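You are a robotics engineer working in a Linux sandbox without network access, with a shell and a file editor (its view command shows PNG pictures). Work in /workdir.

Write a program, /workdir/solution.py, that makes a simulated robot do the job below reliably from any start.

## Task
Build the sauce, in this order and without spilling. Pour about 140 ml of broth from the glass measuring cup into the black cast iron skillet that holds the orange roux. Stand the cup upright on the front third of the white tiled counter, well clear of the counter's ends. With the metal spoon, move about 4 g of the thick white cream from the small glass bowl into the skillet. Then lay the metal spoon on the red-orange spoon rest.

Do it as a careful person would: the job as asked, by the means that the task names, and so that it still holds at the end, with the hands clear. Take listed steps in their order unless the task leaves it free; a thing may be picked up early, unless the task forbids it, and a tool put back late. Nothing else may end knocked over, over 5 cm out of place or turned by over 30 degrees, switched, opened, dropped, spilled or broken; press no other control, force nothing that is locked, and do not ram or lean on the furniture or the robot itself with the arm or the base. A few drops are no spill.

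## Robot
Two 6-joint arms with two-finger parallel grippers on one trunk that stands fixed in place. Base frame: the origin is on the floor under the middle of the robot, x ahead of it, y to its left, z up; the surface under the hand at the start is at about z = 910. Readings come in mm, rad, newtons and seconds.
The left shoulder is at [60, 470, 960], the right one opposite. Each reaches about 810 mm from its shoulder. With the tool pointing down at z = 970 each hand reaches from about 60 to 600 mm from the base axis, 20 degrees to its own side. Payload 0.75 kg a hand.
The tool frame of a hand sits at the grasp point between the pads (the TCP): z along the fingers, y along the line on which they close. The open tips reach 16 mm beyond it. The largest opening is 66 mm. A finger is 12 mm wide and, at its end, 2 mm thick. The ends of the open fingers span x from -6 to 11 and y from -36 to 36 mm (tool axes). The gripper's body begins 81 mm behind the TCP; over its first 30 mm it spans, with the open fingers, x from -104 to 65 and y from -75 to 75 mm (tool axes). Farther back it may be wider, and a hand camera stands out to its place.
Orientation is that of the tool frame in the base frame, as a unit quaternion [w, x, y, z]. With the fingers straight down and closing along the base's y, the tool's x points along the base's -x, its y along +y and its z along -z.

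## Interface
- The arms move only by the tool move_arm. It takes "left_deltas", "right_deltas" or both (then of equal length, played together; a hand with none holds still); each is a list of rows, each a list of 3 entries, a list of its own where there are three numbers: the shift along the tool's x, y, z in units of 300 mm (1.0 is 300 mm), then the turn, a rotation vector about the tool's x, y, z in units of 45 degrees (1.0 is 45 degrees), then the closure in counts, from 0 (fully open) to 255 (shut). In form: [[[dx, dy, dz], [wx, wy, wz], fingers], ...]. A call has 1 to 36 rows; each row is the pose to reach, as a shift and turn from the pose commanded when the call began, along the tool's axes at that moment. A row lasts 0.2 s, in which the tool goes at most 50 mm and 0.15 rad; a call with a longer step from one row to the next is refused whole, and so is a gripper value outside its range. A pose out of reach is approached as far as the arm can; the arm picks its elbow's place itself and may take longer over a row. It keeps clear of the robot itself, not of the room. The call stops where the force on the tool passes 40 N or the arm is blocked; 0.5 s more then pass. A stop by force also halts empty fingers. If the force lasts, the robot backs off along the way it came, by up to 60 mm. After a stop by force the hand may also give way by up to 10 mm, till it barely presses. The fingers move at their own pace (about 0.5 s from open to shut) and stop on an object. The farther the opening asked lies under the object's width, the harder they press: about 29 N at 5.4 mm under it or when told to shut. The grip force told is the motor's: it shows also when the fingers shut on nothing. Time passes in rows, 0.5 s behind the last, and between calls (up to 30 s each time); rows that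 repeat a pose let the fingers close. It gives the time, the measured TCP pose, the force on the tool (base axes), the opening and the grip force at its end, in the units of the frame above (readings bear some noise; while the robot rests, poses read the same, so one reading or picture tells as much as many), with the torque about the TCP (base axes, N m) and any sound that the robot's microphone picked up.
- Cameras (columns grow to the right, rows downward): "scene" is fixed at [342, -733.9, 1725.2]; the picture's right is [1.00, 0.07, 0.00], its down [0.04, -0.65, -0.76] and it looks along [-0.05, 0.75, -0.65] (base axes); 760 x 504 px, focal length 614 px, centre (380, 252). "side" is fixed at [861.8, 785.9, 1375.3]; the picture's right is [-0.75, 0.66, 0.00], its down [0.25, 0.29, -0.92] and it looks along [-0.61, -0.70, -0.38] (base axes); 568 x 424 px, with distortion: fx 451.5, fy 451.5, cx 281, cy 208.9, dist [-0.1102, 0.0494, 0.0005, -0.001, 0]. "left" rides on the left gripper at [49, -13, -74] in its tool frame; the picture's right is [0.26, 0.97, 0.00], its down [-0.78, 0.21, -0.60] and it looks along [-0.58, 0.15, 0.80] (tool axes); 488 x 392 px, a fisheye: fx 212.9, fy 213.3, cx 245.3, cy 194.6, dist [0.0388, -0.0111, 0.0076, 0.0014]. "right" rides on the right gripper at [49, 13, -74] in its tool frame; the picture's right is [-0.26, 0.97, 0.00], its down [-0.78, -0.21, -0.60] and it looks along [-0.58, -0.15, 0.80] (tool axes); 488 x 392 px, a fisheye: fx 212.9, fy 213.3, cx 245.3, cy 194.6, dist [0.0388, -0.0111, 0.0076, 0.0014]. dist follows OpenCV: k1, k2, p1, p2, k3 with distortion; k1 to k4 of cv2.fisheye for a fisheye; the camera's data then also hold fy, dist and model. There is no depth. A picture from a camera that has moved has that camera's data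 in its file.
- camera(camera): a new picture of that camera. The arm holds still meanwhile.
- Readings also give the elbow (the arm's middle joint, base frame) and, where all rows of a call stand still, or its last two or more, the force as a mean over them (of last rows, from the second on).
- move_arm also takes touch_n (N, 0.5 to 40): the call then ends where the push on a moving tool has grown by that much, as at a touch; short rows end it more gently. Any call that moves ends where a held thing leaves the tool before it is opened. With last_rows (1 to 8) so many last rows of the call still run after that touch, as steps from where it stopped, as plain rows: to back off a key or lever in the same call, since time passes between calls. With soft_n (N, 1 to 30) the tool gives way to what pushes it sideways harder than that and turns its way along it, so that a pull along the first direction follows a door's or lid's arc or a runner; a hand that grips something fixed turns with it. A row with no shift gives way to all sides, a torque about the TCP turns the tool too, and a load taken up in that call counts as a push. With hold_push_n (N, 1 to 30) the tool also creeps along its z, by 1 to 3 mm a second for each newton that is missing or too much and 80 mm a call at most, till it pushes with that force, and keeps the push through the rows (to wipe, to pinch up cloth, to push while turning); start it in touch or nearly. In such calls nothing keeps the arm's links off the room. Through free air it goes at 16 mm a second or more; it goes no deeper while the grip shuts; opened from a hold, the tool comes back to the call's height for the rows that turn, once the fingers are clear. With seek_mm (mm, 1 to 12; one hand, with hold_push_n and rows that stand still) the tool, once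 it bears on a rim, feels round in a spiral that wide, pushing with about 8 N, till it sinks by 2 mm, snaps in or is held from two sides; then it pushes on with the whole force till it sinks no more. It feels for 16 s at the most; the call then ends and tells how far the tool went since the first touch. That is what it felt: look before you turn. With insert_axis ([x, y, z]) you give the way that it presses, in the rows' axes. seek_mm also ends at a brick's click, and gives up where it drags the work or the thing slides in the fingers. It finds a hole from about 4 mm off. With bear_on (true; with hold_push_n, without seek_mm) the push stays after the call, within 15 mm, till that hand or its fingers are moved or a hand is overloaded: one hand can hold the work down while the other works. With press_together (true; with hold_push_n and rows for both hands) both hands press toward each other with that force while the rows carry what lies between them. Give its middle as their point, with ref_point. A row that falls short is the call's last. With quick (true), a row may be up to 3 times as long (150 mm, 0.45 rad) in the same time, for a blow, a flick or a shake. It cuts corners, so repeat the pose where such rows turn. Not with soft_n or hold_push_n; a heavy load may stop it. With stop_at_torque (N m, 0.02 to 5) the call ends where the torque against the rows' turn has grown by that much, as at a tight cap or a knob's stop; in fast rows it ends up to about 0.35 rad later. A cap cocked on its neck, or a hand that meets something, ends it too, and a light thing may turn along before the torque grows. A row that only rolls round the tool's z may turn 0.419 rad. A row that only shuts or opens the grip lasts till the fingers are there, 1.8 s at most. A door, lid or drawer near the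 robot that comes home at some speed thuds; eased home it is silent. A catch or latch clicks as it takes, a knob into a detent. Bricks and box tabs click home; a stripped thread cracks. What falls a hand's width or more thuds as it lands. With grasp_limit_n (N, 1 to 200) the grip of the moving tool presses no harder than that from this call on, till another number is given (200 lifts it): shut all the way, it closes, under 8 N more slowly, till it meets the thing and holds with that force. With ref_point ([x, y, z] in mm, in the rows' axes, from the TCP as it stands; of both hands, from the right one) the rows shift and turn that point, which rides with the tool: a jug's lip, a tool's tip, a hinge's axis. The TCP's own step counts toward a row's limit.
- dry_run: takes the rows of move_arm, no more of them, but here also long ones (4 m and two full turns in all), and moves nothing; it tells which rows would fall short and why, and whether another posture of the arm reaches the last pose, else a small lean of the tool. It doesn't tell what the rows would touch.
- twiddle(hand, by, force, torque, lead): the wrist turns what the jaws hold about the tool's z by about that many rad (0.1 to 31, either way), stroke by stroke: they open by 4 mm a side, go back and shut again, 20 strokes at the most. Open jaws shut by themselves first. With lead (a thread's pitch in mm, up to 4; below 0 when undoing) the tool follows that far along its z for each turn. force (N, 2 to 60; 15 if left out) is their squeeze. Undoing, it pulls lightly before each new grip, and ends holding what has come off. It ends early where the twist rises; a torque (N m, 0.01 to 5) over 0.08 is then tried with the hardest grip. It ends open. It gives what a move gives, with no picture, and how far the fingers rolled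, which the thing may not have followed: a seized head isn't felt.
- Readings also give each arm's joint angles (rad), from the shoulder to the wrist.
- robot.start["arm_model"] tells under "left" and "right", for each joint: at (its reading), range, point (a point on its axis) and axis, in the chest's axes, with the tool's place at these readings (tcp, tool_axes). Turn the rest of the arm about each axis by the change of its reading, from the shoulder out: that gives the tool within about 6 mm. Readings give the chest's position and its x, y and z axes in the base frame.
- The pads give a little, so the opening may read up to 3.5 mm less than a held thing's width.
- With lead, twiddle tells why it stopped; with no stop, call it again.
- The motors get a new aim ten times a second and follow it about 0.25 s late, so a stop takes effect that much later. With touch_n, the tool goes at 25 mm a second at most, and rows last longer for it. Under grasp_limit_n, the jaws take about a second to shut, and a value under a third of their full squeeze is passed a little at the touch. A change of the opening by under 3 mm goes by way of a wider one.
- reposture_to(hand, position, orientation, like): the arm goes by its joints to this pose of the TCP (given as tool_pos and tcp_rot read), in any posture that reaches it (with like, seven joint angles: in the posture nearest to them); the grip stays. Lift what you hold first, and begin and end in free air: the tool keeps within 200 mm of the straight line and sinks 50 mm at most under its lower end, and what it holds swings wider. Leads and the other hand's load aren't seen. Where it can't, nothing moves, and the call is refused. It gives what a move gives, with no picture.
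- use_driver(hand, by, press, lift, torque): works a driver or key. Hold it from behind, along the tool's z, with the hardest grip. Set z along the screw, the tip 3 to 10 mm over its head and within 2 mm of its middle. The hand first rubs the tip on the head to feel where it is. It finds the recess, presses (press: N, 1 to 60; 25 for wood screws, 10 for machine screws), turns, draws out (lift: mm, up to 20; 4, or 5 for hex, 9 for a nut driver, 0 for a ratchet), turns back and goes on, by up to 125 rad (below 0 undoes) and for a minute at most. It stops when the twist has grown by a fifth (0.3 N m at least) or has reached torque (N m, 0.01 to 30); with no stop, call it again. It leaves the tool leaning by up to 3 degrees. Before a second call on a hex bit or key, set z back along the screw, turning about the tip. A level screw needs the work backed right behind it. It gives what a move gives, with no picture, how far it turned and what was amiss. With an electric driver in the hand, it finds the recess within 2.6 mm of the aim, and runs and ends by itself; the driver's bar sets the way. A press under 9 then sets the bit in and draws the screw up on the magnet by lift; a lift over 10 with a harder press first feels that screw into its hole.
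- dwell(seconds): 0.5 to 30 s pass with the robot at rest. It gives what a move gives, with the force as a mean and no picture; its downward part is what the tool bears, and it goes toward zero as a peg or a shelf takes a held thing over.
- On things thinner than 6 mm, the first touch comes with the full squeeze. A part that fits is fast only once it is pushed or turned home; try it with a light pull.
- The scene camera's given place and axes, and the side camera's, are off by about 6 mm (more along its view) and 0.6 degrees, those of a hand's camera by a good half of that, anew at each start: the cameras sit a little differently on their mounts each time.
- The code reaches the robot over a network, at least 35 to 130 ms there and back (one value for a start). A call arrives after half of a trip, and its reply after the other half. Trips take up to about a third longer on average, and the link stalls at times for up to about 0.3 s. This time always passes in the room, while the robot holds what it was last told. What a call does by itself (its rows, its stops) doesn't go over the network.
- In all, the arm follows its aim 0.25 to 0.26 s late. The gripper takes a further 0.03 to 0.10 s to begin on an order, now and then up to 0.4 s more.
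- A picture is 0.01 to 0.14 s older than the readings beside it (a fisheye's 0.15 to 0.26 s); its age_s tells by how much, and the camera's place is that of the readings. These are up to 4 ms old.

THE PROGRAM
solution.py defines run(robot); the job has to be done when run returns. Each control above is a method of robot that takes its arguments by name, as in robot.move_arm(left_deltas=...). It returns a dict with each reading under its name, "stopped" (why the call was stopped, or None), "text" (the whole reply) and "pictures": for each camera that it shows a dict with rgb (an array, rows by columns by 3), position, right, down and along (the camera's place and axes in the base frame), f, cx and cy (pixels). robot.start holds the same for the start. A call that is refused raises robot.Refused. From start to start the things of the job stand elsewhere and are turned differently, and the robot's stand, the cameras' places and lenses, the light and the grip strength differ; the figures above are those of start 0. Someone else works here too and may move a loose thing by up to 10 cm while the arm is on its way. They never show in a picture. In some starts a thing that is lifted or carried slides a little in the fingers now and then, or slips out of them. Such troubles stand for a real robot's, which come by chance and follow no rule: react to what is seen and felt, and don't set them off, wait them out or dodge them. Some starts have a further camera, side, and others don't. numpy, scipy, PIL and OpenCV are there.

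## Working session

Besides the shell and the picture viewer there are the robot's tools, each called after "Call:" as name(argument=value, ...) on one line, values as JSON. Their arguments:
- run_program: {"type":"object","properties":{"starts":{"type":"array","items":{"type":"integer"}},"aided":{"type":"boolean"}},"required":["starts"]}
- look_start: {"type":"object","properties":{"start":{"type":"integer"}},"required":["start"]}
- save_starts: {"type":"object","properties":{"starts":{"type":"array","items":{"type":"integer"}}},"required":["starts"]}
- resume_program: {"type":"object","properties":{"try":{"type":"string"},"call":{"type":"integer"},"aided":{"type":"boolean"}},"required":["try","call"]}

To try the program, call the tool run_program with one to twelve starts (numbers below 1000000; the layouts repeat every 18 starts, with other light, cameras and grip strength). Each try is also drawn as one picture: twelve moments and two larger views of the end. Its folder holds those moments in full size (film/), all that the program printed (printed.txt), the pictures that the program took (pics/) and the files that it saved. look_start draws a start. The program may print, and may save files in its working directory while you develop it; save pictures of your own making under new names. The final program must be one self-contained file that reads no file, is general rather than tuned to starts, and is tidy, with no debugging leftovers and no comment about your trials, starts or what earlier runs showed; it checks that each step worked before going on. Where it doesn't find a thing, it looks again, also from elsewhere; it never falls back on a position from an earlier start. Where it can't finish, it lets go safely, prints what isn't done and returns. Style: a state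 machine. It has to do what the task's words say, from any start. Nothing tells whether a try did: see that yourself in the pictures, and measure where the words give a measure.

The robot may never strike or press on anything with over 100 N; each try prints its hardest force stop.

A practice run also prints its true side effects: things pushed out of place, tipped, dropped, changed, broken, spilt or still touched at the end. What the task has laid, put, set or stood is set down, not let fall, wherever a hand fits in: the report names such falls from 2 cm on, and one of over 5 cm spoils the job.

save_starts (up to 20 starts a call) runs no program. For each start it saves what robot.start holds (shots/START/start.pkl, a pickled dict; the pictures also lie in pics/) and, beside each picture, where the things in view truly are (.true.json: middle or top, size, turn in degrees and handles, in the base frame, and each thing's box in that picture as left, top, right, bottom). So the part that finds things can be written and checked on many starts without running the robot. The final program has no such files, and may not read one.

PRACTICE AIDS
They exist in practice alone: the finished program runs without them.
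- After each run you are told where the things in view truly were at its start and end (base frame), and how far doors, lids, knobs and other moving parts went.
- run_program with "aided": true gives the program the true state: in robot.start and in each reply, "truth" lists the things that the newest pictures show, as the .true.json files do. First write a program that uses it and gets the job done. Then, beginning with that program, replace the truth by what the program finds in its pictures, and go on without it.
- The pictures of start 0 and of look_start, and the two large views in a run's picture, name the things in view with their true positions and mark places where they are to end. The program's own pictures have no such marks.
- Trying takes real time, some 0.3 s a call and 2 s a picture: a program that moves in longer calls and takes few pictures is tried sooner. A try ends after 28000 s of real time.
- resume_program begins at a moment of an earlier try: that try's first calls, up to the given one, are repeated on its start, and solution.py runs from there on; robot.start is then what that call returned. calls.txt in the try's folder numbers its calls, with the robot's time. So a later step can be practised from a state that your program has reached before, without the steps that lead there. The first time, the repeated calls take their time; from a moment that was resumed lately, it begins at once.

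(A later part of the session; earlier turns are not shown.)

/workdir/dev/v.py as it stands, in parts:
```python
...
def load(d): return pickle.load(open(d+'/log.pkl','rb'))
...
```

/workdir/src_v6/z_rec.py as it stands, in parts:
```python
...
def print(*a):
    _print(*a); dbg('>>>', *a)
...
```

View /workdir/dev/m1.png

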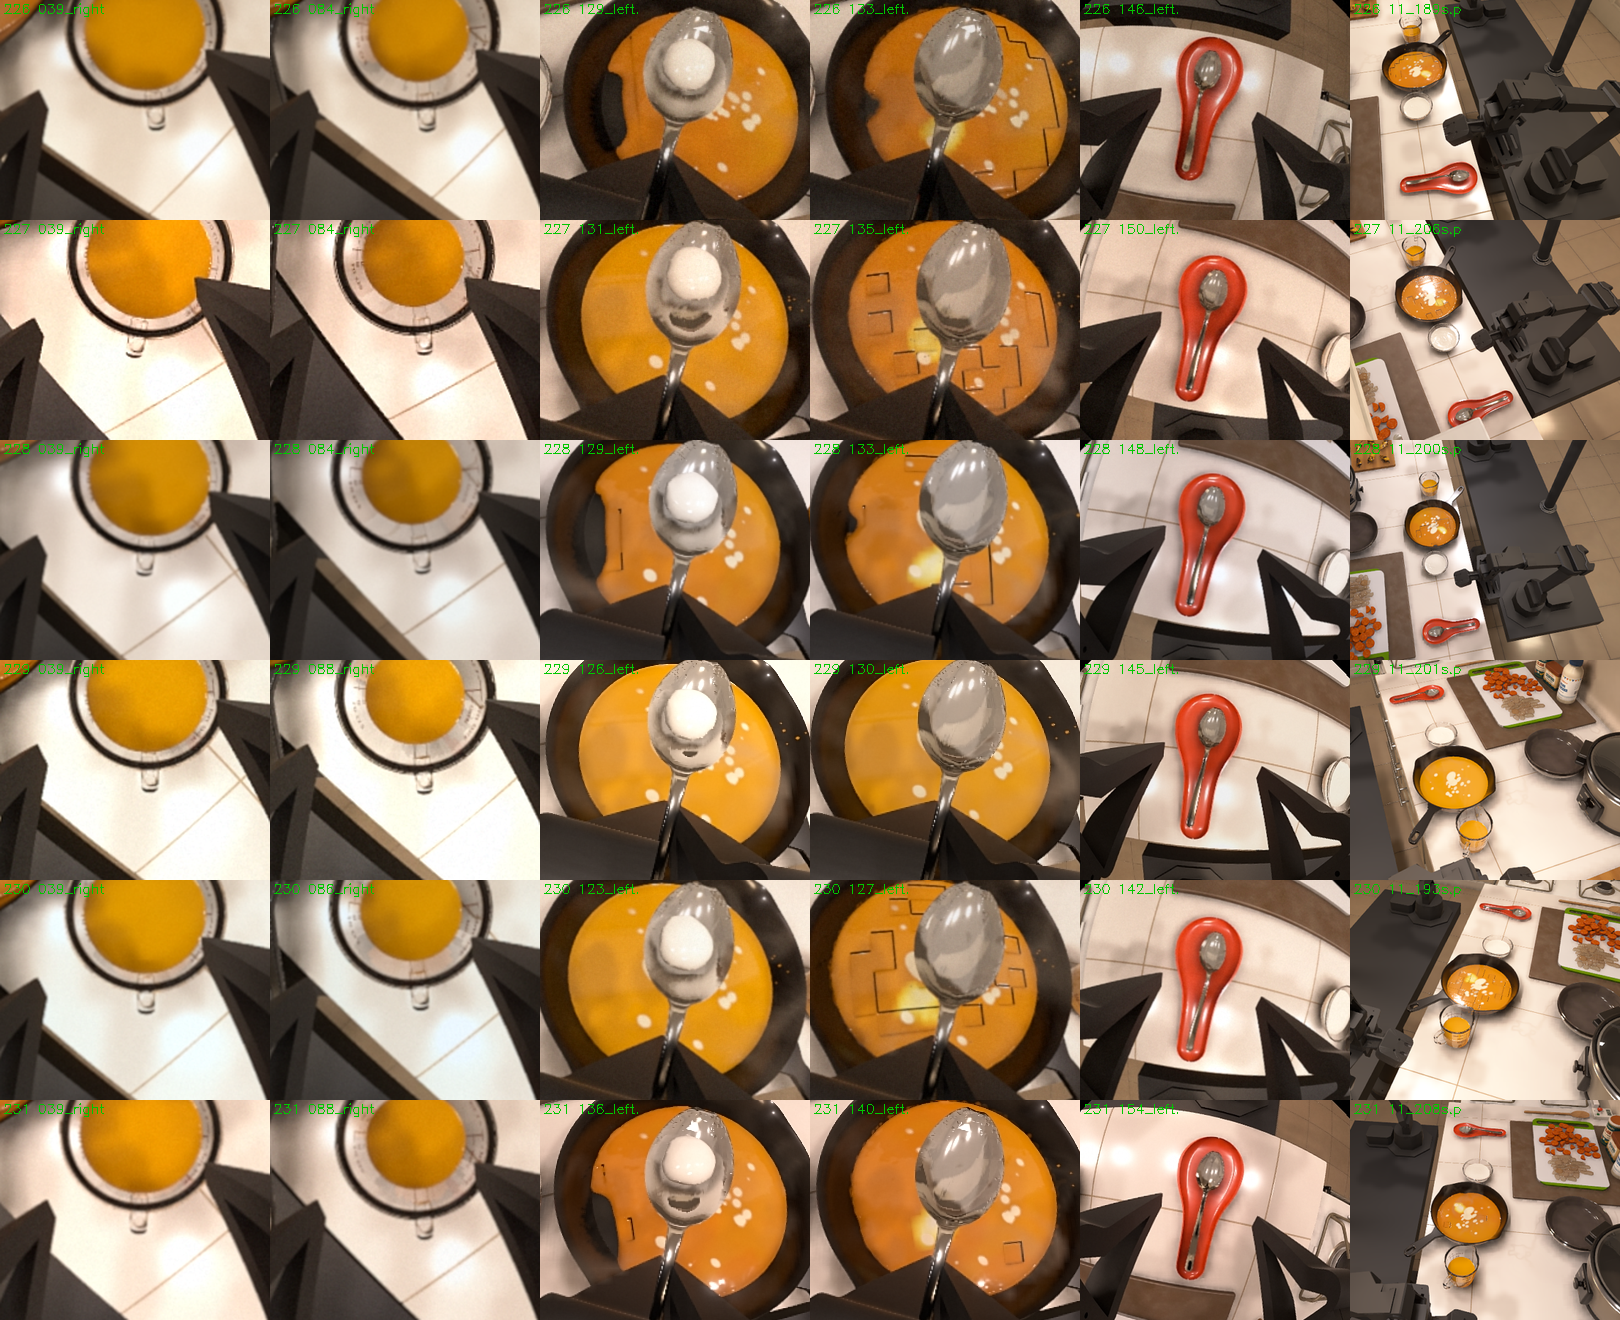

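View /workdir/dev/m2.png

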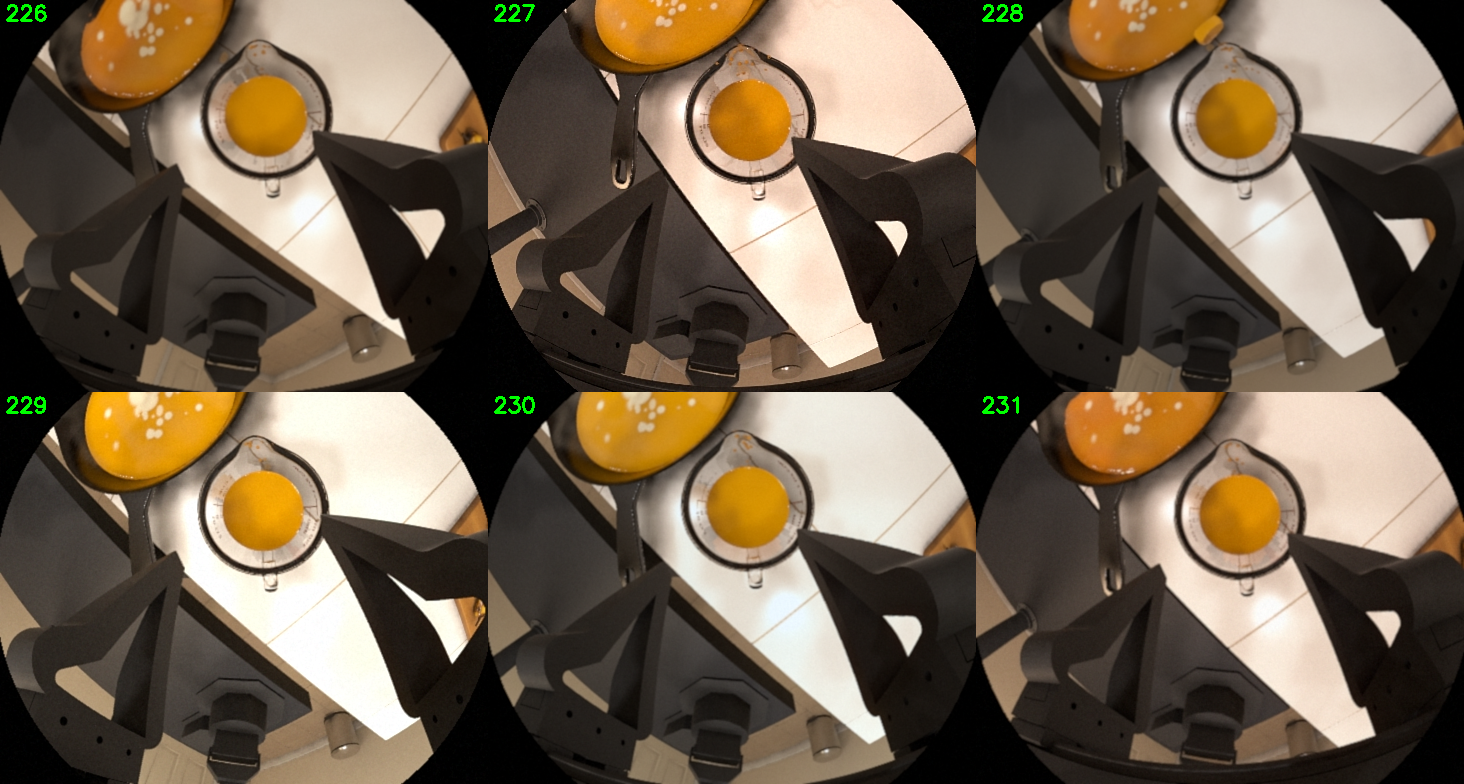

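View /workdir/runs/051_start229/film.png

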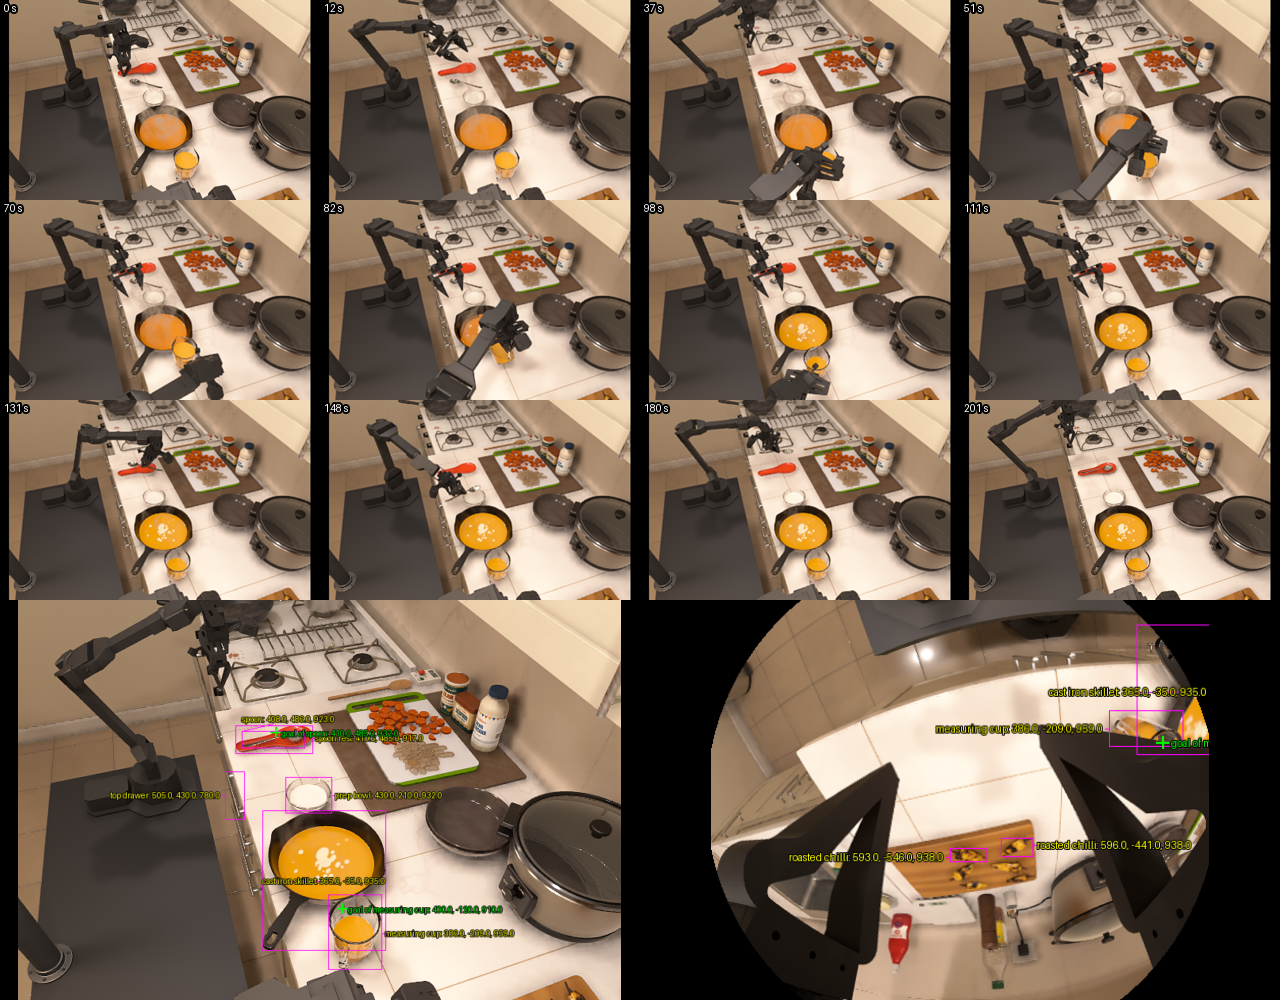

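```bash
cd /workdir; f=$(grep -rl "front counter" shots --include=*.true.json | head -1); python - "$f" <<'E'
import json,sys
d=json.load(open(sys.argv[1]))
items=d if isinstance(d,list) else d.get('things',d)
for t in (items if isinstance(items,list) else items.items()):
    if 'counter' in json.dumps(t) or 'measuring' in json.dumps(t): print(t)
E
md5sum solution.py
```

```text
{'name': 'measuring cup', 'centre': [420.0, -260.0, 959.0], 'size': [128.0, 99.0, 97.0], 'yaw': -135.0, 'tilt': 0, 'foot_top_z': [910.0, 1007.0], 'handles': [[379.0, -301.0, 965.0]], 'box': [256, 262, 338, 342]}
{'name': 'front counter', 'top': [400.0, -170.0, 910.0], 'size': [1240.0, 230.0], 'yaw': -90.0}
25cb85fac14ab38ce3bf1a93025ebdf8  solution.py
```

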